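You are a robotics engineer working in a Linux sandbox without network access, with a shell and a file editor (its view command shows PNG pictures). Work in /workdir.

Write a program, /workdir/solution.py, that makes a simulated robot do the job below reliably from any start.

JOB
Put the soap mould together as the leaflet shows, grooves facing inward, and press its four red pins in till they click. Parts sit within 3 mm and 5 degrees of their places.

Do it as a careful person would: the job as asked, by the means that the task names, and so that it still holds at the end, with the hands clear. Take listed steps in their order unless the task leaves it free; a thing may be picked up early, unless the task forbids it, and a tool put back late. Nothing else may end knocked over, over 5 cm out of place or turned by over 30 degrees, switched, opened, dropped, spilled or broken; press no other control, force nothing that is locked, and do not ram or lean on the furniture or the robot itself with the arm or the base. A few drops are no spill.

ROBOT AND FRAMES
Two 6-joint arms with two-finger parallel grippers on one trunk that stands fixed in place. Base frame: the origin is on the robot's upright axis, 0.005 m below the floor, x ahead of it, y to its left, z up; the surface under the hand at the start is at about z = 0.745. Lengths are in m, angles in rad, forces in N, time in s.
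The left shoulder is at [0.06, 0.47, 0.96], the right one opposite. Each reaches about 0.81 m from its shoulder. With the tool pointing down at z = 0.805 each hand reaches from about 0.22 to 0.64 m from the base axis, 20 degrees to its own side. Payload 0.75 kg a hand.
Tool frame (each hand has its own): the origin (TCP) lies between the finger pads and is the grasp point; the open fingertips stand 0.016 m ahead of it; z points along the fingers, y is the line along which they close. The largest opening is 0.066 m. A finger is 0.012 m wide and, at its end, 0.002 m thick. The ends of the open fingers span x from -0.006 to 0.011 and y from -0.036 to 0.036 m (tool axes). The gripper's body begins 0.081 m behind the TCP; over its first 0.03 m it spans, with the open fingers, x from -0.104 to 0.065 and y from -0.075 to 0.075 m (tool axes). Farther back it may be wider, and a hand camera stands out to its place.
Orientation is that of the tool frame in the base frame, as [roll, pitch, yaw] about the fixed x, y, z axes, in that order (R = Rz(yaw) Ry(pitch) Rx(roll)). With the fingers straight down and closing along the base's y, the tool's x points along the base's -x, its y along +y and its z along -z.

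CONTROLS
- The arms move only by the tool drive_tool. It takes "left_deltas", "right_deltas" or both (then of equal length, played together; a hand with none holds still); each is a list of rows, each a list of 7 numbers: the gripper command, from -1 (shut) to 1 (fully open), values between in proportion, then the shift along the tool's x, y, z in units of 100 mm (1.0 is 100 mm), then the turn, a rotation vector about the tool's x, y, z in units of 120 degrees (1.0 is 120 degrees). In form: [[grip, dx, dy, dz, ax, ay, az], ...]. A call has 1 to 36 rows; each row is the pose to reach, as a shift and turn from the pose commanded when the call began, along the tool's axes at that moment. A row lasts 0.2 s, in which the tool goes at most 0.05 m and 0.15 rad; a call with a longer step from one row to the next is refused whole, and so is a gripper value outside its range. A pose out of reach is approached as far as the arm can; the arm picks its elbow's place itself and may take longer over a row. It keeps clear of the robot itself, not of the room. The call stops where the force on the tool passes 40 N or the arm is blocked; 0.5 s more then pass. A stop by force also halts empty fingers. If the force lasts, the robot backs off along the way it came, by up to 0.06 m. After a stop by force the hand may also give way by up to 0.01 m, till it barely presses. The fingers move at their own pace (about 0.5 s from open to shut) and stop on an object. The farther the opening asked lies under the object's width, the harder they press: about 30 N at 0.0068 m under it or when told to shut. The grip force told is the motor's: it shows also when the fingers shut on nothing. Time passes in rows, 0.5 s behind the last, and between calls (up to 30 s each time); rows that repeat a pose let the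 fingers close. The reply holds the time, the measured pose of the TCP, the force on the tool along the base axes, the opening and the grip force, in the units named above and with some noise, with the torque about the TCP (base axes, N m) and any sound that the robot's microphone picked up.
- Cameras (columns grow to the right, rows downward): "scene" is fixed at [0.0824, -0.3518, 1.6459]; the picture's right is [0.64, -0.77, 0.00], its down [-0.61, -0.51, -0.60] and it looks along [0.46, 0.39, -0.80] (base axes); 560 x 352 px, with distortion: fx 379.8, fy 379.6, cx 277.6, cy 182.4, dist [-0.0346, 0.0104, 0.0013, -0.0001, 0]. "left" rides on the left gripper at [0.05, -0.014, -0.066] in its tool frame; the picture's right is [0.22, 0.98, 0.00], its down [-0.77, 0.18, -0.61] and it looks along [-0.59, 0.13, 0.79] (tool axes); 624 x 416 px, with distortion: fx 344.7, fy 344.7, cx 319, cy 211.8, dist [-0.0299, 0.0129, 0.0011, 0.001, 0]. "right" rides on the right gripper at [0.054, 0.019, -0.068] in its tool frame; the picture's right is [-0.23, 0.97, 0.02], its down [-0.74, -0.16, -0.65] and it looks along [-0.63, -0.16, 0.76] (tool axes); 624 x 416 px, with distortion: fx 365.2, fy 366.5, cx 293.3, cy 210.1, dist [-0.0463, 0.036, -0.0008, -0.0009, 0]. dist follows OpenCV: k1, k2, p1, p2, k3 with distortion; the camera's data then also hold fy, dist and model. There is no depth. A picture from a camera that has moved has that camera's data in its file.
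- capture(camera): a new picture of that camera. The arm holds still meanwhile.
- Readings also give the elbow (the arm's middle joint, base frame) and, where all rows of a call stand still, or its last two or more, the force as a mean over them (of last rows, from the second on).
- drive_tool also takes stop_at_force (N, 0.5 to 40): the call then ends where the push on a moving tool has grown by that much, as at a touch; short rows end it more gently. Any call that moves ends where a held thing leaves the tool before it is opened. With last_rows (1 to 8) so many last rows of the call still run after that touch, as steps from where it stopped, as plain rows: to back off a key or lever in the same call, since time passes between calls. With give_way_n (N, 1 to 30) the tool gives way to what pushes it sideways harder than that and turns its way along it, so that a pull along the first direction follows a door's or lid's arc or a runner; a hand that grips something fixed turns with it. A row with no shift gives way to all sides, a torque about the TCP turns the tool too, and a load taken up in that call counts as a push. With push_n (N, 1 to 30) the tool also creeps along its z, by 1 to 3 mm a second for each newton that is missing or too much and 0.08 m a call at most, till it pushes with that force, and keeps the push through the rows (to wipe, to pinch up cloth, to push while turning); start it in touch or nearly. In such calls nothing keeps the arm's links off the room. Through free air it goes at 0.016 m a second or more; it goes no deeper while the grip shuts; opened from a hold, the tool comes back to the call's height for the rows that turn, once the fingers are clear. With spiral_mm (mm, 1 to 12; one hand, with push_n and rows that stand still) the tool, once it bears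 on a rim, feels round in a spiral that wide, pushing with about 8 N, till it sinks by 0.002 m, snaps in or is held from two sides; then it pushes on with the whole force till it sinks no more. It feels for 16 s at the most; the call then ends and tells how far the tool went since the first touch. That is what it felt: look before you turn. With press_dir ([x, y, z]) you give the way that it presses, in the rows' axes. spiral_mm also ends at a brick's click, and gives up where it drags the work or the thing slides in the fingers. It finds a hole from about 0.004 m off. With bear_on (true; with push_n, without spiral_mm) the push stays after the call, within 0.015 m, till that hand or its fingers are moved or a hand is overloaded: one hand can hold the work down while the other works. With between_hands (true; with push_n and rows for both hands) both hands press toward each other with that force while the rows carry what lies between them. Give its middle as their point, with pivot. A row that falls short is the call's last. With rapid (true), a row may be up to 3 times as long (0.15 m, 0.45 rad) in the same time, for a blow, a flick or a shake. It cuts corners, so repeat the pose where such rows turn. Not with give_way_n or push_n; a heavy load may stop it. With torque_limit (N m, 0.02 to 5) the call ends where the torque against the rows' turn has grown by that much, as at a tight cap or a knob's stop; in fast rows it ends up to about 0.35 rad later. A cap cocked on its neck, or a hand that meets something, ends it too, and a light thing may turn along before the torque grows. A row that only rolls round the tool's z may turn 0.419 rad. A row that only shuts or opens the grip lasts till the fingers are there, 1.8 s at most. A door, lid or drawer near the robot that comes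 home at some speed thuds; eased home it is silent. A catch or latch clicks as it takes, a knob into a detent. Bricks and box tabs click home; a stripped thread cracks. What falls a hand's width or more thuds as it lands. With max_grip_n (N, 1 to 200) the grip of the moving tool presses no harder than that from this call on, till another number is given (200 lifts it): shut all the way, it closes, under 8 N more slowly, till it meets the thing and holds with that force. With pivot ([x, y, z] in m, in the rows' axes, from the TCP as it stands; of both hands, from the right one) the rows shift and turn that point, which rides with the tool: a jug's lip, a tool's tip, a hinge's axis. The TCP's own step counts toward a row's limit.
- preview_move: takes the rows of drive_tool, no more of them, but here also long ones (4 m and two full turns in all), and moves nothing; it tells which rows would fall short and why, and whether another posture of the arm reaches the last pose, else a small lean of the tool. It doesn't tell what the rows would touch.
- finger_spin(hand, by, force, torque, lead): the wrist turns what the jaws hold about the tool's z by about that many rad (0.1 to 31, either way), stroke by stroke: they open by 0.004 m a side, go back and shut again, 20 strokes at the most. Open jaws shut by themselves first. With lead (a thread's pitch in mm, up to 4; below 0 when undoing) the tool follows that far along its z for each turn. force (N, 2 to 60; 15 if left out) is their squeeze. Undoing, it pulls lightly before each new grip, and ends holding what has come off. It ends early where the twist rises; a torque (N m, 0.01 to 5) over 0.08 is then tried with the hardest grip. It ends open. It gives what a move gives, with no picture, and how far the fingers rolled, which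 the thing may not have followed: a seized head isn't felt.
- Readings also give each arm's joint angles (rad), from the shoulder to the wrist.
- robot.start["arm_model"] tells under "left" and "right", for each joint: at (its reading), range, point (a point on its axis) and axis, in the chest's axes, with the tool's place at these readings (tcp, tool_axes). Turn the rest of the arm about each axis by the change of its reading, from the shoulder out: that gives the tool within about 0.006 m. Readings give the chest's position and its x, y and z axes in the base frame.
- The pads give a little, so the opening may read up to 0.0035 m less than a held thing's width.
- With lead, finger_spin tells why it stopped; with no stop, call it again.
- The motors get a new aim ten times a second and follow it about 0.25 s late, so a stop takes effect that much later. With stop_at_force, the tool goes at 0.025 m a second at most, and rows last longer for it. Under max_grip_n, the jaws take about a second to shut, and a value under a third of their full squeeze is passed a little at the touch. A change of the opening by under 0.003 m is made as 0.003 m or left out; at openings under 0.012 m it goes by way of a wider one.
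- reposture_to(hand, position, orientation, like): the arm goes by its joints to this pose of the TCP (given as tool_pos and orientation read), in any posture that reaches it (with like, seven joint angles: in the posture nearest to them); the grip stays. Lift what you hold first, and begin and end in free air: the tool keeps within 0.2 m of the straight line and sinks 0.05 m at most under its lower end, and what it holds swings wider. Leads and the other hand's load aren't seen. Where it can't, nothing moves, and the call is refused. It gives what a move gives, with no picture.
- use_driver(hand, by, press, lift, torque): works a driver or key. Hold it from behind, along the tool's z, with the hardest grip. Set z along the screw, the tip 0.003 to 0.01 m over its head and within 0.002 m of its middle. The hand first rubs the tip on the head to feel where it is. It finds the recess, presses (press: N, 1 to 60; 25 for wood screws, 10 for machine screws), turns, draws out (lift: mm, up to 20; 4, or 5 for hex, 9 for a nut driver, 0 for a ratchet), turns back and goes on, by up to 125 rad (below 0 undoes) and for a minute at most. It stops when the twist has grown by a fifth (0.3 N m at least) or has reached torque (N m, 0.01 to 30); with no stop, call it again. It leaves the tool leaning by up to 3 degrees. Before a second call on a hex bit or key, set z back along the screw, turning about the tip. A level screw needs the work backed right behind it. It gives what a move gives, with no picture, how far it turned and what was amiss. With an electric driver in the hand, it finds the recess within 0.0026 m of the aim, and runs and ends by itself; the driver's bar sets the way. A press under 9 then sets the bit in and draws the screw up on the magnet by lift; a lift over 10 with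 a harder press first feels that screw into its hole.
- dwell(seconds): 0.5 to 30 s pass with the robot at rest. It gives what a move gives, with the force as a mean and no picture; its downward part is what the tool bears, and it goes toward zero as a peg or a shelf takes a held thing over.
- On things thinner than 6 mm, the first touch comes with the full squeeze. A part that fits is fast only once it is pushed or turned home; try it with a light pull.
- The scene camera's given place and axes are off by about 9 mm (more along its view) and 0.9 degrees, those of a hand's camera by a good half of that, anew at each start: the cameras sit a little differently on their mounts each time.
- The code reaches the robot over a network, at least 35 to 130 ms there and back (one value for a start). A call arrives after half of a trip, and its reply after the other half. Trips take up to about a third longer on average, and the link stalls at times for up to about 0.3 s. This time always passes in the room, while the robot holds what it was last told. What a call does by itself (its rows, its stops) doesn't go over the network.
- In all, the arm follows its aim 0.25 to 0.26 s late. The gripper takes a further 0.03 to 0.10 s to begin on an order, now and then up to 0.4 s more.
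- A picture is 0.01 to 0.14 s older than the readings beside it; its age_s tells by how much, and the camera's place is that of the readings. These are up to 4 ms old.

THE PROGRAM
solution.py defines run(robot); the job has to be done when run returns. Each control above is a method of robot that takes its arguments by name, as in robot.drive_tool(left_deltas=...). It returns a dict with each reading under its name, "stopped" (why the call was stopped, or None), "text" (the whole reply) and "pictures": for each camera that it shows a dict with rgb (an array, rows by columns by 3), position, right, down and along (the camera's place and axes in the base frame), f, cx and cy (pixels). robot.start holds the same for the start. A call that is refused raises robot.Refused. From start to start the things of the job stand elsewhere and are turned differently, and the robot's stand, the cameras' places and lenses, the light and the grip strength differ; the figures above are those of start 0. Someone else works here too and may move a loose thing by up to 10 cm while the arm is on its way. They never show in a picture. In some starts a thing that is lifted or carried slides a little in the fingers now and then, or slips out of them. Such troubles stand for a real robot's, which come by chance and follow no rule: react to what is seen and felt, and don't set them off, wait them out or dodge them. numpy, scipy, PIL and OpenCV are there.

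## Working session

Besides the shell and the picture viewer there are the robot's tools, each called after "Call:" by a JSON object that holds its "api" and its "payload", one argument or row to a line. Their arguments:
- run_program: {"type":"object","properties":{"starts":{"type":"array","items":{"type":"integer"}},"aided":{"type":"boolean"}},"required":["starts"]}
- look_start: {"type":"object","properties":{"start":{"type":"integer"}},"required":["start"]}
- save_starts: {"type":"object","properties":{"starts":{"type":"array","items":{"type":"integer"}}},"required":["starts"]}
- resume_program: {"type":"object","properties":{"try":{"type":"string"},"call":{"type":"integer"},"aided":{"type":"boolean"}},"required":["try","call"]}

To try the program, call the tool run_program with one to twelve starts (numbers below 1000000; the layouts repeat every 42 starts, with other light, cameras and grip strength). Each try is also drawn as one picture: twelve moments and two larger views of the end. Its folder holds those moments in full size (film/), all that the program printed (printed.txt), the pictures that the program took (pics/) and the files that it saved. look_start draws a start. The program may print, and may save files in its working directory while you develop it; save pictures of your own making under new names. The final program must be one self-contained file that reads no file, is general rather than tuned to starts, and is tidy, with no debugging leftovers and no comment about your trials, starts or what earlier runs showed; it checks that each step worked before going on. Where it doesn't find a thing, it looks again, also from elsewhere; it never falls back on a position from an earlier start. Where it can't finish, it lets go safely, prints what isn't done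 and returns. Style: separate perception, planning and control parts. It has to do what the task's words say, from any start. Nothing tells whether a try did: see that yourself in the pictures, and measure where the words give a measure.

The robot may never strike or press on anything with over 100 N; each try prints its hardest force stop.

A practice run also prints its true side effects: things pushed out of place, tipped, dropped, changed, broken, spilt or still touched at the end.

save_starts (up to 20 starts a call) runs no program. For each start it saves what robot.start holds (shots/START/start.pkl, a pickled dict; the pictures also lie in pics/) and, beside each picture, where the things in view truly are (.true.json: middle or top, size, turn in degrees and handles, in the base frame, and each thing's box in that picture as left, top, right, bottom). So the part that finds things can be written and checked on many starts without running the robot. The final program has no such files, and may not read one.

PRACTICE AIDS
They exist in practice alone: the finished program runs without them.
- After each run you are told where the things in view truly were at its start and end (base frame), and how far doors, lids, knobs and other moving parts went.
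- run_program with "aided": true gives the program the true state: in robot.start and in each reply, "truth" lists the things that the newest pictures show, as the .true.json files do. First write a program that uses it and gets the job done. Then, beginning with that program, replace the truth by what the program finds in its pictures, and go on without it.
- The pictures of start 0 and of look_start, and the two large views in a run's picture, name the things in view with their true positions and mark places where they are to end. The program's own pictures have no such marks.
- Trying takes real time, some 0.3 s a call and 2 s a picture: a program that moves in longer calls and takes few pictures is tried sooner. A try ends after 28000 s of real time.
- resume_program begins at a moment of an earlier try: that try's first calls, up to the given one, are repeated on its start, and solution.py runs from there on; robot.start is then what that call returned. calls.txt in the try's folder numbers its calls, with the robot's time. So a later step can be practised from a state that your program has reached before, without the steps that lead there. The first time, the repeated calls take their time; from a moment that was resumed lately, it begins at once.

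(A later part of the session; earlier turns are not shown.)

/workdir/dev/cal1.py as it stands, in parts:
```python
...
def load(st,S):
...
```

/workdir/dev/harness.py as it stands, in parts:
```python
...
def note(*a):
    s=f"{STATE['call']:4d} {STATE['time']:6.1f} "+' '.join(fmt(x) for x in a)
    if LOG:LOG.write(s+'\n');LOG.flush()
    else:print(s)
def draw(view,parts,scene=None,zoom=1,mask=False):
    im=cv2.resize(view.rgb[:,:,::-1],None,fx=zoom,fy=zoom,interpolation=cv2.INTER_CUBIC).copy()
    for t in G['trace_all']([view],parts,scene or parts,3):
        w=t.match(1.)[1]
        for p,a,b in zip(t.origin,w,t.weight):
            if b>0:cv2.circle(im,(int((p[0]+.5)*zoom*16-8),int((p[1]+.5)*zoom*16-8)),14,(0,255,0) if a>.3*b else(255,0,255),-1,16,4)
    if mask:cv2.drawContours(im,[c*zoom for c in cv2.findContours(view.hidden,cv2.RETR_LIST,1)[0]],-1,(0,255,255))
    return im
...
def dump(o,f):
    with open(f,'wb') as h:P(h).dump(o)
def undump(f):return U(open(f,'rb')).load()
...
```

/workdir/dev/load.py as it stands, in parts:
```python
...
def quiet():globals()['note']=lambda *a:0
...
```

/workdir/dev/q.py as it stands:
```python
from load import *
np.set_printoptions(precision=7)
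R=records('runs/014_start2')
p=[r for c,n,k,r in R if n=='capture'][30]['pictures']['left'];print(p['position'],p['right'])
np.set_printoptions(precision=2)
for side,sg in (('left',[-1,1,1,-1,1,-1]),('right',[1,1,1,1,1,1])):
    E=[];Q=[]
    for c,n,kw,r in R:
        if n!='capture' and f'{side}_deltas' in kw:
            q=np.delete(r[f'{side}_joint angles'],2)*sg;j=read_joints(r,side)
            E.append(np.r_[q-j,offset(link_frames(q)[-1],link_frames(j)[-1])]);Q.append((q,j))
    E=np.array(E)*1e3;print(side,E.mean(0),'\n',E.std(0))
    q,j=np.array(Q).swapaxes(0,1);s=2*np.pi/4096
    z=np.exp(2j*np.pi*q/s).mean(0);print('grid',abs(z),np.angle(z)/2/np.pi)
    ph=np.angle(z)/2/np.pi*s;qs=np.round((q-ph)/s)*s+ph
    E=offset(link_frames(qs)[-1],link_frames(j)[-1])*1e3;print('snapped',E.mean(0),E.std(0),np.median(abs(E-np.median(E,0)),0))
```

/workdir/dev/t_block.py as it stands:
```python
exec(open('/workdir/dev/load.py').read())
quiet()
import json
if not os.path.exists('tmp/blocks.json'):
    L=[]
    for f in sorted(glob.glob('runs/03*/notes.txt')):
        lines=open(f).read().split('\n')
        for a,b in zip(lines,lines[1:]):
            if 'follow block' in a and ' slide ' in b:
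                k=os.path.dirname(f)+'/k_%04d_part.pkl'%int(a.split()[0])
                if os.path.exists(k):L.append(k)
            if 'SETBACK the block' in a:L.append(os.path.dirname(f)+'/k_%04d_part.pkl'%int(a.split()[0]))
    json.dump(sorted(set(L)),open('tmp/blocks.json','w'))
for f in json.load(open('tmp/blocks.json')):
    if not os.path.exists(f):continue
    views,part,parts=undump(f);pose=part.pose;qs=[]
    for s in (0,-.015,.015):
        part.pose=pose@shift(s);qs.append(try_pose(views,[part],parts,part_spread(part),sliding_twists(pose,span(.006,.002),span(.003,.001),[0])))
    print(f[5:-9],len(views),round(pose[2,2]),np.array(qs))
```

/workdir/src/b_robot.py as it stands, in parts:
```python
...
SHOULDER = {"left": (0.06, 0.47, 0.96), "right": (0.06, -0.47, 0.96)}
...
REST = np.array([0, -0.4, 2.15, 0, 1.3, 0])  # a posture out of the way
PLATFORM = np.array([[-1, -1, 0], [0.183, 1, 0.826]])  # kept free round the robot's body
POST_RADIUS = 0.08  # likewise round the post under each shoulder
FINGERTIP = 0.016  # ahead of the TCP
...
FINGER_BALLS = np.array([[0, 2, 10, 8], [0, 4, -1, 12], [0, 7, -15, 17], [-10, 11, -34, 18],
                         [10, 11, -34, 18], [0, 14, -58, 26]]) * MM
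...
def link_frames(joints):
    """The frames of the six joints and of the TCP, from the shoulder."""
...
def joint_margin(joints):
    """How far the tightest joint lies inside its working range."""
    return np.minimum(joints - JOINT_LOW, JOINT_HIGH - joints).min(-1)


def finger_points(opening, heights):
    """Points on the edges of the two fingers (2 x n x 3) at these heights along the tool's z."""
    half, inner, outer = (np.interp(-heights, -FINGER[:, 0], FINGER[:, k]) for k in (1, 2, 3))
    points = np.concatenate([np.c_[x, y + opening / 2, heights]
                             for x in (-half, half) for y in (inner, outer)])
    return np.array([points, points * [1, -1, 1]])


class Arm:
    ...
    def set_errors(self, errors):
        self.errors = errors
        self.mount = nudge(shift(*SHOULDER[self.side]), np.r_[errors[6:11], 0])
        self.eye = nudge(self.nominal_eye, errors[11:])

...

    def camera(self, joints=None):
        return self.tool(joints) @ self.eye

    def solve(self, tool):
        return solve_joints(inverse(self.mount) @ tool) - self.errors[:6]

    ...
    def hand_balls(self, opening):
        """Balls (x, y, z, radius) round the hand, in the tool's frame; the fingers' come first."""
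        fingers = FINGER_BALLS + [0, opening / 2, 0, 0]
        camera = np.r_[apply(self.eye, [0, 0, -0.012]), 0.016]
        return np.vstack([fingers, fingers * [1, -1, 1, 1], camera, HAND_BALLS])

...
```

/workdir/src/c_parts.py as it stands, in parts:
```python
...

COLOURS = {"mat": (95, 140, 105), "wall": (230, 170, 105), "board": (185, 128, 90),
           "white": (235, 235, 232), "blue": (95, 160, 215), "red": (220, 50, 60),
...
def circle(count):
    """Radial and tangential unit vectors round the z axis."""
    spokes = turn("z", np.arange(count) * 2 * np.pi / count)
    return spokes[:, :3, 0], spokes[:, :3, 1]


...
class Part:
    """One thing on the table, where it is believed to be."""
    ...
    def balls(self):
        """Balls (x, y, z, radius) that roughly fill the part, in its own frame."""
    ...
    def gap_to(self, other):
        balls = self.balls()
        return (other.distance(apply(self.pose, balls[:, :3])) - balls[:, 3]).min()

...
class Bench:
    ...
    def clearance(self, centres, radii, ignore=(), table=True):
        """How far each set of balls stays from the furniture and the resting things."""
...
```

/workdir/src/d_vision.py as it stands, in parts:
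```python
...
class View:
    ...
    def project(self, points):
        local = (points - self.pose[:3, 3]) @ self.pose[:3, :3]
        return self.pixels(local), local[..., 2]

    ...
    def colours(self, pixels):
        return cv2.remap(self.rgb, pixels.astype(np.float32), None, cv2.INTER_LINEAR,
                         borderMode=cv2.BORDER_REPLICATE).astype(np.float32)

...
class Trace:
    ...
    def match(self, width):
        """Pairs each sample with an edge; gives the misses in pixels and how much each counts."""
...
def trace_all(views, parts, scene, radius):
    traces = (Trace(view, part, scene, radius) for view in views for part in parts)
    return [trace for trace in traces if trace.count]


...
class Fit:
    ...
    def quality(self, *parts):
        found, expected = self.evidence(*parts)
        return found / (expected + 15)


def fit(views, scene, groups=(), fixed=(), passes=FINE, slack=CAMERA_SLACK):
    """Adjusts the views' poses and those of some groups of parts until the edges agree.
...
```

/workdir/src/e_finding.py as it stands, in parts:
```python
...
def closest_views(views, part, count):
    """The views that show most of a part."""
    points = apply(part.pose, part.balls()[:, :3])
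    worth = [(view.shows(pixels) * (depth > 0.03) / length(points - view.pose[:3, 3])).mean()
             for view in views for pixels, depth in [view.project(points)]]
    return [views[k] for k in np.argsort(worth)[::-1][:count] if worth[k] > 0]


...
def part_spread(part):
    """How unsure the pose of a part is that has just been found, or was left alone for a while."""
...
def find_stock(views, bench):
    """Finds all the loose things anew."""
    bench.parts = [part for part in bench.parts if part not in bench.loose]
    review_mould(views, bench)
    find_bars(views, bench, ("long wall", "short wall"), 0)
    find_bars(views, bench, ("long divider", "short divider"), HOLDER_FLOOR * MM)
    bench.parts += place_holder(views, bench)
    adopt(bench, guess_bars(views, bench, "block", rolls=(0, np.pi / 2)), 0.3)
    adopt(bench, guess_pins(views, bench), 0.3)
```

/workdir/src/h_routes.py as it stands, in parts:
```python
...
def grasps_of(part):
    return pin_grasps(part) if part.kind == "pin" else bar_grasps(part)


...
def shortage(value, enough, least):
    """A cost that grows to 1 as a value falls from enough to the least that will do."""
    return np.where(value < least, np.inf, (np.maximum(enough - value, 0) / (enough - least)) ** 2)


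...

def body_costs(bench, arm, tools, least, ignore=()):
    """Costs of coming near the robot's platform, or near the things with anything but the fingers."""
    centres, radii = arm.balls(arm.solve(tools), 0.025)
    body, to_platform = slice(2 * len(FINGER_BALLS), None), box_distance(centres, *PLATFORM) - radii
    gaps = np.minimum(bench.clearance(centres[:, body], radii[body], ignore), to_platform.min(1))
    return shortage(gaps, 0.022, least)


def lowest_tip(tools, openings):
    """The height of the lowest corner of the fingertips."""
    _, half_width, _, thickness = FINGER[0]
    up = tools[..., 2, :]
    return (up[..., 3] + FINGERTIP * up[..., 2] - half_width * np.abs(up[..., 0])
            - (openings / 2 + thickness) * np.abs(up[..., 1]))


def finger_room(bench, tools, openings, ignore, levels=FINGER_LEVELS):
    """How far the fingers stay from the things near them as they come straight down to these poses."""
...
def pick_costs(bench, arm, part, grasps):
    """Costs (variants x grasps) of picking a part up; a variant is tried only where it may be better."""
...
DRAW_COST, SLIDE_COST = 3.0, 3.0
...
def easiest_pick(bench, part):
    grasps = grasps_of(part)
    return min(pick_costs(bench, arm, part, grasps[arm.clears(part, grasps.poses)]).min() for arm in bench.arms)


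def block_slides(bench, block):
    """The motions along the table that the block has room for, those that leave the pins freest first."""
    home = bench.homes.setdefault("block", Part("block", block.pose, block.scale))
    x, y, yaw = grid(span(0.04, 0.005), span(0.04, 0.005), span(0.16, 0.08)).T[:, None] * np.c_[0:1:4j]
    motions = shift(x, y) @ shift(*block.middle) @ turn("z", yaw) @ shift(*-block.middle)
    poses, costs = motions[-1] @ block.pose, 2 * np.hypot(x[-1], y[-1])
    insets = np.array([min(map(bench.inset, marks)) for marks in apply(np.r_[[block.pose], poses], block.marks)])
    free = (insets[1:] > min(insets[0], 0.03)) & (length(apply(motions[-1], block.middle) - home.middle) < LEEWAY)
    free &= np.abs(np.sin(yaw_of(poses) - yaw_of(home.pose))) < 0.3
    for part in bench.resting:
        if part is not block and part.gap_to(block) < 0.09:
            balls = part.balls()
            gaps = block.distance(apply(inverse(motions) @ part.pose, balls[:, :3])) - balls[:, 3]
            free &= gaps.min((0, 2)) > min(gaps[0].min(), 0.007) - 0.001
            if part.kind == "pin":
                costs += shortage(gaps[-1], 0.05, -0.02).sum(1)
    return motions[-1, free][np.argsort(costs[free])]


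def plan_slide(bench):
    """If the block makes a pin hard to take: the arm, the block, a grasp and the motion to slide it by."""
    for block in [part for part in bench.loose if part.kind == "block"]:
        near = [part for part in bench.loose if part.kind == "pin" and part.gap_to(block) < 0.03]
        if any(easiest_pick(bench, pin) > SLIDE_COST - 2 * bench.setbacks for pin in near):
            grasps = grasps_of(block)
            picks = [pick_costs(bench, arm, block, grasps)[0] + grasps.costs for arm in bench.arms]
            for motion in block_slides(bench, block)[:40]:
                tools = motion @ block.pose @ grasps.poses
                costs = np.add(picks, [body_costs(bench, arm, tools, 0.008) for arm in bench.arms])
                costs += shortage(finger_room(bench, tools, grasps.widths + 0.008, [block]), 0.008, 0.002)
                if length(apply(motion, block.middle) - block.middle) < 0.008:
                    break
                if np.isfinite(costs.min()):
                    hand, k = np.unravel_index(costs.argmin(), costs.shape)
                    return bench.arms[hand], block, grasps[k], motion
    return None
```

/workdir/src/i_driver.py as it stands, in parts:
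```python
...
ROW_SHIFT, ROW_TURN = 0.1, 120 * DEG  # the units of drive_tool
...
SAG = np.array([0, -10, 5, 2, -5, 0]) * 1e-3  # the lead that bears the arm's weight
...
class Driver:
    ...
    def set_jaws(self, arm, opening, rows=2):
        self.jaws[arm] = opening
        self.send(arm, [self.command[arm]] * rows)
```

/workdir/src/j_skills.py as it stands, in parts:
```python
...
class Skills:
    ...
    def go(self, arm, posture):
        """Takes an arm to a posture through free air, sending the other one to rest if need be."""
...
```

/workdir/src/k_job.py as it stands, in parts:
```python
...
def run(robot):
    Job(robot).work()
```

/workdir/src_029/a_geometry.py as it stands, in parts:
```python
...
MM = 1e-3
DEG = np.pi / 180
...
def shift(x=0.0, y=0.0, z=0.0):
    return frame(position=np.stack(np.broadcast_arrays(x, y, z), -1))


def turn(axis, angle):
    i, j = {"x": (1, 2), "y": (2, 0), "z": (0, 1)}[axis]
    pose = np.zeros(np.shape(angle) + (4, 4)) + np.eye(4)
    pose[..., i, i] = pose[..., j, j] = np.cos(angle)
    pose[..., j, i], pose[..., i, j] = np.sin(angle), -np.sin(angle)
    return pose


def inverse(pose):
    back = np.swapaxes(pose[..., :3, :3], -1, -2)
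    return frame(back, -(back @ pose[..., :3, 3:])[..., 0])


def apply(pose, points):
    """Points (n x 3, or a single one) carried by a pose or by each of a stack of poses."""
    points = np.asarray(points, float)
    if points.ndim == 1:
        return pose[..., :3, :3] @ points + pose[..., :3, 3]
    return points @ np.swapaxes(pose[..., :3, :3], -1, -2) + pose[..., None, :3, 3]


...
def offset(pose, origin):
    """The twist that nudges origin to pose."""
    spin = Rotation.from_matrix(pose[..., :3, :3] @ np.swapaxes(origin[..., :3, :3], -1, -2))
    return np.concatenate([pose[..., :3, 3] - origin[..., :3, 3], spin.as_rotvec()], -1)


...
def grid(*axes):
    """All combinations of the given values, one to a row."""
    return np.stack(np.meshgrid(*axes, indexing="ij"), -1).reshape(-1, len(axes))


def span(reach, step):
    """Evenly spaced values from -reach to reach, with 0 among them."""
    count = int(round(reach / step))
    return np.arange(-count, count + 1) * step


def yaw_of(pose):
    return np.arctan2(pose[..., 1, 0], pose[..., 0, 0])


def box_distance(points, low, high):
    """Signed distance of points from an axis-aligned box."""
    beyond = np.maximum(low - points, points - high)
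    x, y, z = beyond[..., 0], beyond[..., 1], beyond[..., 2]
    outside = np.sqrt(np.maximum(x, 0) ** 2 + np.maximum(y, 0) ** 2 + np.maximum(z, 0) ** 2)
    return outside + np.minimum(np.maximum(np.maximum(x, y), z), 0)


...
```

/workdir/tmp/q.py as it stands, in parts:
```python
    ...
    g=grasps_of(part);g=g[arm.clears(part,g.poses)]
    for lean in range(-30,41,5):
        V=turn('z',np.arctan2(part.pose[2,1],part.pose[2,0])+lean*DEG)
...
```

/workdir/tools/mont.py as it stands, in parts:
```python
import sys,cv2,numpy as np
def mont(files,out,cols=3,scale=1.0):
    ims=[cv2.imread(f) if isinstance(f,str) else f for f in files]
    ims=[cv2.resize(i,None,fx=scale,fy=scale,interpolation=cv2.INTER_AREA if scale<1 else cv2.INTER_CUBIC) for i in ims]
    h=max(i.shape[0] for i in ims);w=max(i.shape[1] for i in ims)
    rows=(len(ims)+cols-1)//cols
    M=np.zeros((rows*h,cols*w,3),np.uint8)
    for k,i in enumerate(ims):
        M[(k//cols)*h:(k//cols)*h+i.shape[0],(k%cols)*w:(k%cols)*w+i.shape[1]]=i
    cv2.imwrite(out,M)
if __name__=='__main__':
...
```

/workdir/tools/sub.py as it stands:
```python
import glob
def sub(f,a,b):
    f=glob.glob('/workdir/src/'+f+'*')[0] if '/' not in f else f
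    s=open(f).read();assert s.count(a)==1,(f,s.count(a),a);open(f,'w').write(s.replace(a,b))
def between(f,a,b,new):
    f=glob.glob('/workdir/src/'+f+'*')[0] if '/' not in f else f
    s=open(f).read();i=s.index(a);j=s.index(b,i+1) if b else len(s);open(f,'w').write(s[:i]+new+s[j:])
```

```bash
cd /workdir && export OPENBLAS_NUM_THREADS=1 && python - <<'EOF'
exec(open('/workdir/dev/load.py').read())
quiet()
ims=[]
for f in ('runs/034_start99/k_0668_part.pkl','runs/034_start90/k_0725_part.pkl'):
    views,part,parts=undump(f)
    q=fit(views,parts,[([part],part_spread(part))]).quality()
    v=views[0];t=trace_all([v],[part],parts,4)[0];m,w=t.match(1.)
    print(f,q,t.count,t.weight.sum())
    for k in range(0,t.count,max(1,t.count//9)):
        line=t.origin[k]+t.normal[k]*np.array([-3,-1.5,0,1.5,3])[:,None]
        print((t.local[k]*1e3).round(),'w %.2f/%.2f'%(w[k],t.weight[k]),t.place[k,:2].round(1),t.strength[k,:2].round(2),v.colours(line[None])[0].astype(int).tolist())
    ims.append(draw(v,[part],parts,1,True))
mont(ims,'tmp/a.png',2,1)
EOF
```

```text
runs/034_start99/k_0668_part.pkl 0.2224218675037344 75 58.59035725585501
[-48.  17.   0.] w 0.46/0.54 [ -0. 999.] [0.9 0. ] [[123, 78, 65], [123, 82, 68], [104, 83, 71], [87, 89, 79], [81, 92, 81]]
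[-16.  17.   0.] w 0.47/0.57 [  0.1 999. ] [0.88 0.  ] [[118, 78, 68], [116, 80, 70], [99, 81, 71], [86, 89, 79], [79, 90, 81]]
[16. 17.  0.] w 0.21/0.59 [ 0.6 -0.3] [0.89 0.78] [[118, 80, 71], [117, 82, 73], [100, 79, 71], [91, 90, 83], [84, 92, 86]]
[48. 17.  0.] w 0.42/0.60 [ -0.3 999. ] [0.79 0.  ] [[118, 79, 70], [115, 80, 70], [98, 77, 69], [86, 84, 79], [80, 86, 81]]
[80. 17.  0.] w 0.43/0.59 [ 0.6 -4.1] [0.92 0.03] [[116, 73, 58], [112, 73, 60], [99, 75, 64], [95, 94, 85], [89, 97, 90]]
[-32.  17.  32.] w 0.00/0.92 [999. 999.] [0. 0.] [[26, 21, 13], [59, 36, 24], [132, 89, 71], [143, 90, 72], [137, 87, 71]]
[-0. 17. 32.] w 0.00/0.97 [999. 999.] [0. 0.] [[28, 25, 18], [66, 43, 32], [144, 98, 81], [148, 94, 77], [145, 93, 75]]
[32. 17. 32.] w 0.00/1.00 [  2.3 999. ] [0. 0.] [[24, 22, 15], [51, 29, 20], [137, 92, 77], [151, 97, 79], [147, 94, 77]]
[64. 17. 32.] w 0.16/1.00 [ -0.9 999. ] [0.29 0.  ] [[33, 35, 28], [60, 44, 33], [125, 85, 69], [140, 90, 73], [140, 89, 72]]
[86. 17. 18.] w 0.52/0.80 [ -0.7 999. ] [0.87 0.  ] [[93, 57, 47], [87, 54, 43], [65, 47, 37], [54, 53, 45], [49, 56, 49]]
runs/034_start90/k_0725_part.pkl 0.2715102880895064 75 59.6320666121476
[-80.  17.   0.] w 0.41/0.55 [  0.5 999. ] [0.91 0.  ] [[106, 87, 54], [106, 87, 57], [92, 91, 65], [81, 101, 82], [74, 102, 86]]
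[-48.  17.   0.] w 0.48/0.58 [  0.1 999. ] [0.87 0.  ] [[105, 87, 61], [103, 87, 62], [88, 83, 64], [72, 84, 71], [66, 86, 75]]
[-16.  17.   0.] w 0.45/0.60 [  0.3 999. ] [0.85 0.  ] [[100, 85, 61], [95, 82, 61], [85, 84, 66], [77, 91, 78], [70, 90, 80]]
[16. 17.  0.] w 0.41/0.60 [ -0.3 999. ] [0.77 0.  ] [[99, 83, 61], [96, 84, 64], [81, 79, 65], [69, 80, 70], [66, 82, 74]]
[-80.  17.  32.] w 0.63/0.92 [-0.6 -4.7] [0.89 0.02] [[56, 74, 62], [65, 73, 56], [83, 74, 51], [92, 76, 48], [92, 73, 46]]
[-48.  17.  32.] w 0.00/0.97 [999. 999.] [0. 0.] [[16, 16, 7], [47, 38, 21], [100, 83, 56], [106, 87, 56], [104, 85, 55]]
[-16.  17.  32.] w 0.00/1.00 [ -4. 999.] [0.72 0.  ] [[15, 15, 6], [49, 40, 24], [103, 85, 59], [116, 94, 64], [113, 91, 62]]
[16. 17. 32.] w 0.00/0.99 [ -3.9 999. ] [0.82 0.  ] [[16, 14, 2], [55, 44, 23], [108, 89, 59], [118, 95, 63], [113, 92, 60]]
[48. 17. 32.] w 0.02/0.96 [ -1.2 999. ] [0.1 0. ] [[19, 21, 9], [54, 47, 27], [107, 88, 60], [118, 95, 63], [117, 95, 62]]
[-86.  17.  18.] w 0.64/0.80 [-0.1  1.9] [0.95 0.74] [[74, 101, 87], [78, 101, 85], [80, 87, 62], [94, 77, 45], [112, 87, 50]]
```

View /workdir/tmp/a.png

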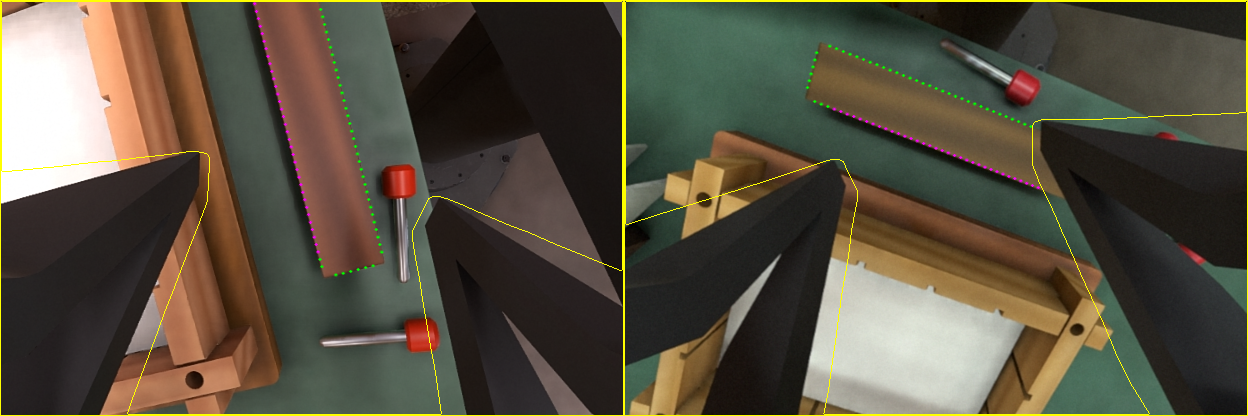

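```bash
cd /workdir && export OPENBLAS_NUM_THREADS=1 && i=0; for c in "200, 148, 112" "235, 175, 135"; do i=$((i+1)); sed -i -E "s/\"block\": \([0-9]+, [0-9]+, [0-9]+\), \"holder\"/\"block\": ($c), \"holder\"/" src/c_parts.py; python dev/t_block.py > tmp/b$i.txt; done; paste tmp/b1.txt <(cut -d' ' -f4- tmp/b2.txt)
```

```text
033_start88/k_0347 1 1 [0.76 0.36 0.42]	[0.76 0.36 0.42]
033_start88/k_0349 2 1 [0.77 0.35 0.39]	[0.77 0.35 0.39]
033_start89/k_0458 1 1 [0.66 0.27 0.28]	[0.67 0.28 0.29]
033_start89/k_0461 2 1 [0.73 0.29 0.3 ]	[0.73 0.29 0.31]
033_start91/k_0434 1 1 [0.62 0.19 0.2 ]	[0.67 0.24 0.24]
033_start91/k_0437 2 1 [0.66 0.23 0.24]	[0.68 0.25 0.25]
034_start131/k_0553 1 1 [0.73 0.25 0.25]	[0.77 0.3  0.31]
034_start131/k_0555 2 1 [0.76 0.28 0.28]	[0.78 0.32 0.31]
034_start90/k_0475 1 0 [0.51 0.45 0.44]	[0.58 0.53 0.51]
034_start90/k_0537 1 0 [0.45 0.42 0.42]	[0.55 0.51 0.53]
034_start90/k_0599 1 0 [0.4  0.32 0.33]	[0.47 0.41 0.41]
034_start90/k_0661 1 0 [0.43 0.4  0.4 ]	[0.46 0.42 0.43]
034_start90/k_0663 2 0 [0.46 0.41 0.43]	[0.5  0.45 0.47]
034_start90/k_0725 1 0 [0.37 0.32 0.3 ]	[0.48 0.42 0.41]
034_start90/k_0757 1 0 [0.47 0.41 0.38]	[0.57 0.51 0.49]
034_start99/k_0518 1 0 [0.44 0.36 0.38]	[0.51 0.45 0.47]
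034_start99/k_0576 1 0 [0.74 0.67 0.68]	[0.7  0.63 0.65]
034_start99/k_0578 2 0 [0.61 0.56 0.57]	[0.63 0.59 0.6 ]
034_start99/k_0636 1 0 [0.41 0.35 0.35]	[0.5  0.45 0.44]
034_start99/k_0668 1 0 [0.35 0.29 0.31]	[0.46 0.4  0.41]
034_start99/k_0700 1 0 [0.52 0.51 0.5 ]	[0.52 0.52 0.5 ]
034_start99/k_0702 2 0 [0.55 0.53 0.52]	[0.57 0.56 0.53]
```

```bash
cd /workdir && export OPENBLAS_NUM_THREADS=1 && cat > tmp/e.py <<'EOF'
exec(open('tools/sub.py').read())
sub('c_','''COLOURS = {"mat"''','''# The colours by which edges are told; the block is darker, but shows against its own shadow.
COLOURS = {"mat"''')
sub('e_','rolls=(0, np.pi / 2)), 0.3)','rolls=(0, np.pi / 2, -np.pi / 2)), 0.35)')
EOF
python tmp/e.py; python - <<'EOF'
exec(open('/workdir/dev/load.py').read())
quiet()
views,B=undump('runs/034_start96/k_0696_stock.pkl')
job=undump('runs/034_start96/ck_0696_setback.pkl');bench=job.bench
pin=[p for p in bench.loose if p.kind=='pin'][0];block=[p for p in bench.loose if p.kind=='block'][0]
print(pin.pose[:3,3],pin.top,block.middle,yaw_of(block.pose)/DEG,pin.gap_to(block),block.gap_to(bench.base),bench.table,bench.homes.keys(),offset(bench.base.pose,bench.homes['base'].pose)*1e3)
ms=block_slides(bench,block);print(len(ms),[((apply(m,block.middle)-block.middle)[:2]*1e3).round().tolist() for m in ms[:8]])
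vs=closest_views(views,pin,2)
ims=[draw(v,bench.parts,bench.parts) for v in vs]
mont(ims,'tmp/a.png',2,1)
EOF
grep -E "draw|far side|drag" runs/034_start96/notes.txt | head -8
```

```text
[ 0.21 -0.01  0.74] [ 0.21 -0.08  0.75] [0.27 0.03 0.75] 85.20857941679465 0.031089766931496433 0.0308914276345522 0.7381180535720976 dict_keys(['base']) [-0.03  0.24  0.13 -0.03  0.14 -1.22]
452 [[5.0, 0.0], [5.0, 5.0], [5.0, -5.0], [10.0, 0.0], [10.0, -0.0], [10.0, 5.0], [5.0, 10.0], [10.0, 5.0]]
  82  145.2 far side 0.442
  82  145.2 draw 0.442
  82  145.2 far side 0.442
  82  145.2 draw 0.442
  82  145.2 far side 0.442
  82  145.2 draw 0.442
```

View /workdir/tmp/a.png

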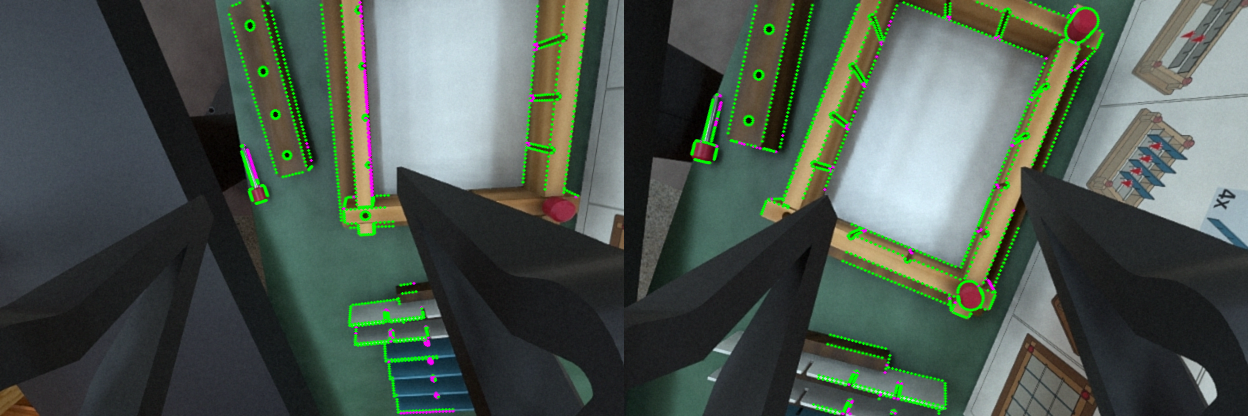

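```bash
cd /workdir && export OPENBLAS_NUM_THREADS=1 && sed -e '/^arm,b,g,m=plan_slide/d' -e 's/range(-30,41,5)/range(-45,46,5)/' tmp/q.py > tmp/q2.py && python tmp/q2.py runs/034_start96/ck_0696_setback.pkl
```

```text
[inf inf inf inf inf inf inf inf inf inf inf inf inf inf inf inf inf inf inf inf inf inf inf inf inf] []
[inf inf inf inf inf inf inf inf inf inf inf inf inf inf inf inf inf inf inf inf inf inf inf inf inf] []
right -25 h30 a72u plat fing 5 body 10 24 things 5 fingers 3.2 tip -2.0 reach 0.0
right -25 h20 a72u plat fing 5 body 9 24 things 7 fingers 2.2 tip -3.1 reach 0.0
left -20 h21 a85u plat fing 2 body 10 18 things 18 fingers 4.5 tip -1.7 reach 0.4
right -20 h21 a85u plat fing 2 body 10 18 things 18 fingers 4.5 tip -1.7 reach 0.0
right -20 h32 a100u plat fing 2 body 4 18 things 20 fingers 2.3 tip -1.9 reach 0.2
left -20 h32 a100u plat fing 2 body 4 18 things 20 fingers 2.3 tip -1.9 reach 0.0
left -20 h22 a100u plat fing 2 body 3 18 things 21 fingers 2.1 tip -3.0 reach 0.0
right -20 h22 a100u plat fing 2 body 3 18 things 21 fingers 2.1 tip -3.0 reach 0.4
right -20 h31 a85u plat fing 2 body 11 18 things 17 fingers 4.8 tip -0.6 reach 0.0
left -20 h31 a85u plat fing 2 body 11 18 things 17 fingers 4.8 tip -0.6 reach 0.6
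left -25 h31 a85u plat fing 6 body 14 18 things 8 fingers 1.6 tip -1.2 reach 1.0
right -25 h31 a85u plat fing 6 body 14 18 things 8 fingers 1.6 tip -1.2 reach 0.0
```

```bash
cd /workdir && export OPENBLAS_NUM_THREADS=1 && cat > dev/act_probe.py <<'EOF'
def act(job):
    import re,pickle
    bench,skills,driver=job.bench,job.skills,job.driver
    R=driver.robot.robot;out=[]
    for a in bench.arms:skills.go(a,a.rest)
    arm=bench.arms[1];rng=np.random.default_rng(0)
    skills.go(arm,arm.solve(shift(.3,-.1,.9)@turn('z',1.0)@turn('y',np.pi)))
    for opening in (.02,.06):
        driver.set_jaws(arm,opening,4)
        origin=shift(*SHOULDER['right'])@link_frames(driver.command[arm]+SAG)[-1]
        n=0
        while n<(130 if opening<.03 else 30):
            A=turn('z',rng.uniform(0,2*np.pi))@turn('x',rng.uniform(-.45,.45))@turn('y',np.pi+rng.uniform(-.6,.6))
            y=rng.uniform(-.25,.1);z=rng.uniform(.735,.76)
            T=shift(np.r_[.34,np.arange(.31,.14,-.005)],y,z)@A@shift(z=-FINGERTIP)
            if joint_margin(arm.solve(T)).min()<.05:continue
            rows=offset(inverse(origin)@T,np.eye(4))
            try:r=R.preview_move(right_deltas=np.c_[np.full(len(rows),2*opening/.066-1),rows[:,:3]/ROW_SHIFT,rows[:,3:]/ROW_TURN].tolist())
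            except Exception as e:print(e);return
            if n<2:note(r['text'][:600])
            out.append((opening,T,r['text']));n+=1
    pickle.dump(out,open('probe.pkl','wb'))
EOF
python tools/build.py action=dev/act_probe.py
```

```text
{'action': '/workdir/dev/act_probe.py'}
3107 lines
```

Call:
{"api": "run_program", "payload": {
  "starts": [96],
  "aided": true
}}

```text
start 96: the program ran to its end; ended at 32 s after 167 calls; force stops 0; side effects: none; picture: runs/035_start96/film.png
truly, at the start (base frame, m): long mould wall middle [0.5, 0.268, 0.76], turned -6.0 degrees; short mould wall middle [0.569, 0.393, 0.76], turned 166.0 degrees; long mould wall middle [0.501, 0.207, 0.76], turned -1.0 degrees; short mould wall middle [0.58, 0.308, 0.76], turned -12.0 degrees; long divider middle [0.372, -0.251, 0.766], turned 176.0 degrees; long divider middle [0.37, -0.279, 0.766], turned 176.0 degrees; short divider middle [0.368, -0.307, 0.766], turned 176.0 degrees; short divider middle [0.366, -0.335, 0.766], turned 176.0 degrees; short divider middle [0.364, -0.363, 0.766], turned 176.0 degrees; short divider middle [0.362, -0.391, 0.766], turned 176.0 degrees; locking pin middle [0.209, -0.046, 0.747], turned -24.0 degrees; locking pin middle [0.456, 0.16, 0.747], turned 140.0 degrees; locking pin middle [0.252, -0.126, 0.746], turned -113.0 degrees; locking pin middle [0.237, -0.192, 0.747], turned -42.0 degrees; pin block middle [0.269, 0.026, 0.755], turned -95.0 degrees; divider holder middle [0.367, -0.321, 0.749], turned -94.0 degrees
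truly, at the end (base frame, m): long mould wall middle [0.5, 0.268, 0.76], turned -6.0 degrees; short mould wall middle [0.569, 0.393, 0.76], turned 166.0 degrees; long mould wall middle [0.501, 0.207, 0.76], turned -1.0 degrees; short mould wall middle [0.58, 0.308, 0.76], turned -12.0 degrees; long divider middle [0.372, -0.251, 0.766], turned 176.0 degrees; long divider middle [0.37, -0.279, 0.766], turned 176.0 degrees; short divider middle [0.368, -0.307, 0.766], turned 176.0 degrees; short divider middle [0.366, -0.335, 0.766], turned 176.0 degrees; short divider middle [0.364, -0.363, 0.766], turned 176.0 degrees; short divider middle [0.362, -0.391, 0.766], turned 176.0 degrees; locking pin middle [0.209, -0.046, 0.747], turned -24.0 degrees; locking pin middle [0.456, 0.16, 0.747], turned 140.0 degrees; locking pin middle [0.252, -0.126, 0.746], turned -113.0 degrees; locking pin middle [0.237, -0.192, 0.747], turned -42.0 degrees; pin block middle [0.269, 0.026, 0.755], turned -95.0 degrees; mould base middle [0.428, -0.024, 0.75], turned -103.0 degrees
```

```bash
cd /workdir && export OPENBLAS_NUM_THREADS=1 && head -c 900 runs/035_start96/notes.txt; cat > dev/t_probe.py <<'EOF'
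exec(open('/workdir/dev/load.py').read())
import re
job=undump('runs/034_start96/ck_0696_setback.pkl');arm=job.bench.arms[1];arm.set_errors(arm.errors*0)
D=[]
for op,T,text in pickle.load(open('runs/035_start96/probe.pkl','rb')):
    m=re.findall(r"row (\d+): the arm would meet the robot's body; short by ([0-9.]+) m and ([0-9.]+)",text)
    if not m:continue
    k,s=int(m[0][0])-1,float(m[0][1]);D.append((op,shift(s)@T[k]))
print(len(D))
from collections import defaultdict
by=defaultdict(list)
for op,t in D:
    h=arm.hand_balls(op);C=apply(t,h[:,:3]);g=box_distance(C,*PLATFORM)-h[:,3];b=g.argmin()
    fp=apply(t,finger_points(op,np.linspace(.016,-.073,30)).reshape(-1,3))
    by['finger' if b<12 else 'cam' if b==12 else 'rail' if b<25 else 'motor' if b<29 else 'spare'].append((g[b],box_distance(fp,*PLATFORM).min(),g[12:].min()))
for k,v in by.items():
    v=np.array(v)*1e3;print(k,len(v),'ball gap',np.percentile(v[:,0],[0,10,50,90,100]),'finger pts',np.percentile(v[:,1],[0,10,50,90,100]),'body',np.percentile(v[:,2],[0,10,50,90,100]),'min(pts,body)',np.percentile(v[:,1:].min(1),[0,10,50,90,100]))
EOF
python dev/t_probe.py
```

```text
   6    9.6 right hand would fall short: row 25, 26, 27, 28, 29, 30, 31, 32, 33, 34, 35 (row 25: the arm would meet the robot's body; short by 0.008 m and 0.0 rad; no clear posture reaches the last pose from here)
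   6    9.6 right hand would fall short: row 29, 30, 31, 32, 33, 34, 35 (row 29: the arm would meet the robot's body; short by 0.007 m and 0.0 rad; no clear posture reaches the last pose from here)
   7   28.0 right hand would fall short: row 22, 23, 24, 25, 26, 27, 28, 29, 30, 31, 32, 33, 34, 35 (row 22: the arm would meet the robot's body; short by 0.006 m and 0.0 rad; no clear posture reaches the last pose from here)
   7   28.0 right hand would fall short: row 17, 18, 19, 20, 21, 22, 23, 24, 25, 26, 27, 28, 29, 30, 31, 32, 33, 34, 35 (row 17: the arm would meet the robot's body; short by 0.005 m and 0.0 rad; no clear posture reaches the last pose from here)
   7   28.0 END 160
finger 74 ball gap [-22.67 -17.15 -13.27  -7.86  -4.1 ] finger pts [-15.84 -12.48  -9.19  -6.24  -4.88] body [-10.43  -3.32   3.42  14.15  22.22] min(pts,body) [-15.84 -12.48  -9.26  -6.24  -4.88]
rail 48 ball gap [-19.04 -16.4  -10.68  -5.34  -1.94] finger pts [-10.25  -3.68  12.21  33.29  35.82] body [-19.04 -16.4  -10.68  -5.34  -1.94] min(pts,body) [-19.04 -16.4  -10.68  -5.34  -1.94]
spare 17 ball gap [-14.1  -12.92 -12.25  -6.42   5.6 ] finger pts [ 25.03  32.78  72.08  94.   110.25] body [-14.1  -12.92 -12.25  -6.42   5.6 ] min(pts,body) [-14.1  -12.92 -12.25  -6.42   5.6 ]
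cam 21 ball gap [-22.53 -20.62 -18.68 -12.35  -7.21] finger pts [-9.1  -4.76 19.03 32.82 33.04] body [-22.53 -20.62 -18.68 -12.35  -7.21] min(pts,body) [-22.53 -20.62 -18.68 -12.35  -9.1 ]
```

```bash
cd /workdir && export OPENBLAS_NUM_THREADS=1 && python - <<'EOF'
exec(open('/workdir/dev/load.py').read())
quiet()
vs=[undump(f)[0][-1] for f in ('runs/034_start90/k_0475_part.pkl','runs/034_start90/k_0537_part.pkl')]
views,B=undump('runs/034_start96/k_0696_stock.pkl')
pin=Part('pin',shift(.17,0,.8),1);vs+=closest_views(views,pin,4)[::2]
ims=[]
for v in vs:
    im=np.uint8(255*(v.rgb[:,:,::-1]/255.)**.6)
    for (x,z),c in zip(((.183,.826),(.173,.816),(.163,.806)),((0,0,255),(0,255,0),(255,255,0))):
        for p in v.project(grid([x],span(.3,.01),[z]))[0]:cv2.circle(im,tuple(int(a) for a in p),1,c,-1)
    ims.append(im);print(v.pose[:3,3])
mont(ims,'tmp/a.png',2,1)
EOF
```

```text
[ 0.25 -0.03  0.95]
[ 0.26 -0.07  0.94]
[ 0.35 -0.02  1.08]
```

View /workdir/tmp/a.png

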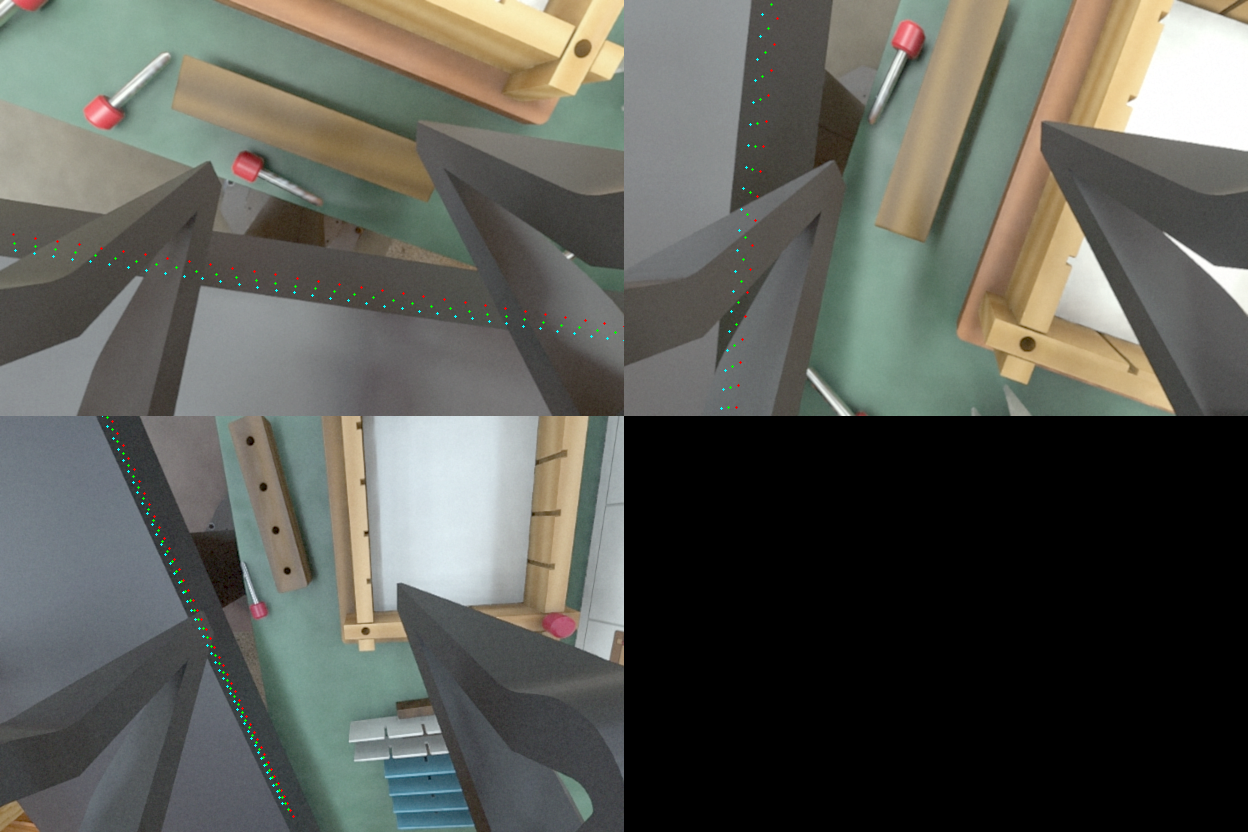

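```bash
cd /workdir && export OPENBLAS_NUM_THREADS=1 && cat > tmp/e.py <<'EOF'
exec(open('tools/sub.py').read())
sub('b_','[0.183, 1, 0.826]])','[0.175, 1, 0.82]])')
sub('b_','''    def camera(self, joints=None):''','''    def reported(self, joints):
        """Where the robot itself takes the TCP to be."""
        return shift(*SHOULDER[self.side]) @ link_frames(joints)[-1]

    def camera(self, joints=None):''')
between('h_','def body_costs','def lowest_tip','''def body_costs(bench, arm, tools, least, ignore=()):
    """Costs of coming near the things with the hand's body, or near where the robot guards its own."""
    joints, hand, body = arm.solve(tools), arm.hand_balls(0.02), slice(2 * len(FINGER_BALLS), None)
    centres, radii = arm.balls(joints)
    to_things = bench.clearance(centres[:, body], radii[body], ignore)
    to_platform = box_distance(apply(arm.reported(joints), hand[:, :3]), *PLATFORM) - hand[:, 3]
    return shortage(np.minimum(to_things, to_platform.min(1) + 0.006), 0.022, least)


''')
sub('h_','costs += shortage(gaps[-1], 0.05, -0.02).sum(1)','costs += shortage(gaps[-1], 0.065, -0.02).sum(1)')
between('h_','def plan_slide',None,'''def plan_slide(bench):
    """If the block makes a pin hard to take: the arm, the block, a grasp and the motion to slide it by."""
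    block = next((part for part in bench.loose if part.kind == "block"), None)
    near = [part for part in bench.loose if block and part.kind == "pin" and part.gap_to(block) < 0.05]
    before = np.minimum([easiest_pick(bench, pin) for pin in near], 99)
    if not (before > SLIDE_COST - 2 * bench.setbacks).any():
        return None
    grasps, pose = grasps_of(block), block.pose
    picks = [pick_costs(bench, arm, block, grasps)[0] + grasps.costs for arm in bench.arms]
    for motion in block_slides(bench, block)[:40]:
        tools = motion @ pose @ grasps.poses
        costs = np.add(picks, [body_costs(bench, arm, tools, 0.008) for arm in bench.arms])
        costs += shortage(finger_room(bench, tools, grasps.widths + 0.008, [block]), 0.008, 0.002)
        if np.isfinite(costs.min()):
            block.pose = motion @ pose
            gain = sum(before - np.minimum([easiest_pick(bench, pin) for pin in near], 99))
            block.pose = pose
            note(" block slide", before, gain, (apply(motion, block.middle) - block.middle) / MM)  #DBG
            if gain > 1 / (1 + bench.setbacks):
                hand, k = np.unravel_index(costs.argmin(), costs.shape)
                return bench.arms[hand], block, grasps[k], motion
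            if before.max() < 99:
                break
    return None
''')
EOF
python tmp/e.py; cat > dev/t_pins.py <<'EOF'
# t_pins.py run... : pin pick costs with other arms' errors and table heights
exec(open('/workdir/dev/load.py').read())
quiet()
errs=[[a.errors for a in undump(sorted(glob.glob(d+'/ck_*step0.pkl'))[0]).bench.arms] for d in sorted(glob.glob('runs/034_*'))]
for d in sys.argv[1:]:
    f=sorted(glob.glob(d+'/ck_*step4.pkl'))[0];print(d)
    for n,dz in enumerate((0.732,.742,.752,.732,.742,.736)):
        B=undump(f).bench;B.setbacks=0;dz-=B.table;B.table+=dz
        for p in B.parts:p.pose=shift(z=dz)@p.pose
        for a,e in zip(B.arms,errs[n*2]):a.set_errors(e)
        pins=[p for p in B.loose if p.kind=='pin'];t=time.time()
        s='  %.3f '%B.table+str(np.array([easiest_pick(B,p) for p in pins]).round(1))
        for _ in range(3):
            if plan:=plan_slide(B):
                b,m=plan[1],plan[3];s+=' slide %s'%((apply(m,b.middle)-b.middle)[:2]*1e3).round();b.pose=m@b.pose
                s+=str(np.array([easiest_pick(B,p) for p in pins]).round(1))
            else:break
        print(s,'%.0fs'%(time.time()-t),flush=True)
EOF
(python dev/t_pins.py runs/034_start96 runs/034_start99 > tmp/p1.txt &); python dev/t_pins.py runs/034_start90 runs/033_start93; sleep 20; cat tmp/p1.txt
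```

```text
runs/034_start90
  0.732 [0.  0.  0.3 6.2] slide [ 20. -30.][0.  0.  0.3 1.5] 5s
  0.742 [0.  0.  0.4 3.8] slide [ 20. -30.][0.  0.  0.4 0.9] 6s
  0.752 [0.  0.  0.3 6.4] slide [ 20. -30.][0.  0.  0.3 0.8] 5s
  0.732 [0.  0.  0.5 8.1] slide [ 20. -30.][0.  0.  0.5 1.5] 5s
  0.742 [0.  0.  0.4 3.8] slide [ 20. -30.][0.  0.  0.4 0.9] 5s
  0.736 [0.  0.  0.3 7. ] slide [ 20. -30.][0.  0.  0.3 1.3] 5s
runs/033_start93
  0.732 [2. 0. 0. 0.] 4s
  0.742 [2. 0. 0. 0.] 4s
  0.752 [2. 0. 0. 0.] 4s
  0.732 [2. 0. 0. 0.] 4s
  0.742 [2. 0. 0. 0.] 4s
  0.736 [2. 0. 0. 0.] 4s
runs/034_start96
  0.732 [1.8 0.2 0.1 0. ] 2s
  0.742 [1.6 0.  0.  0. ] 2s
  0.752 [2.6 0.  0.  0. ] 2s
  0.732 [2.7 0.2 0.  0. ] 2s
  0.742 [1.9 0.2 0.1 0. ] 2s
  0.736 [2.3 0.2 0.1 0. ] 2s
runs/034_start99
  0.732 [0.  3.2 0.1 0. ] slide [ 15. -30.][0.  0.3 0.1 0. ] 5s
  0.742 [0.  3.  0.2 0. ] slide [ 15. -30.][0.  0.1 0.2 0. ] 5s
  0.752 [0.  2.9 0.2 0. ] 2s
  0.732 [0.  3.  0.2 0. ] slide [ 15. -30.][0.  0.1 0.2 0. ] 5s
  0.742 [0.  3.  0.3 0. ] 2s
  0.736 [0.  3.  0.2 0. ] slide [ 15. -30.][0.  0.1 0.2 0. ] 5s
```

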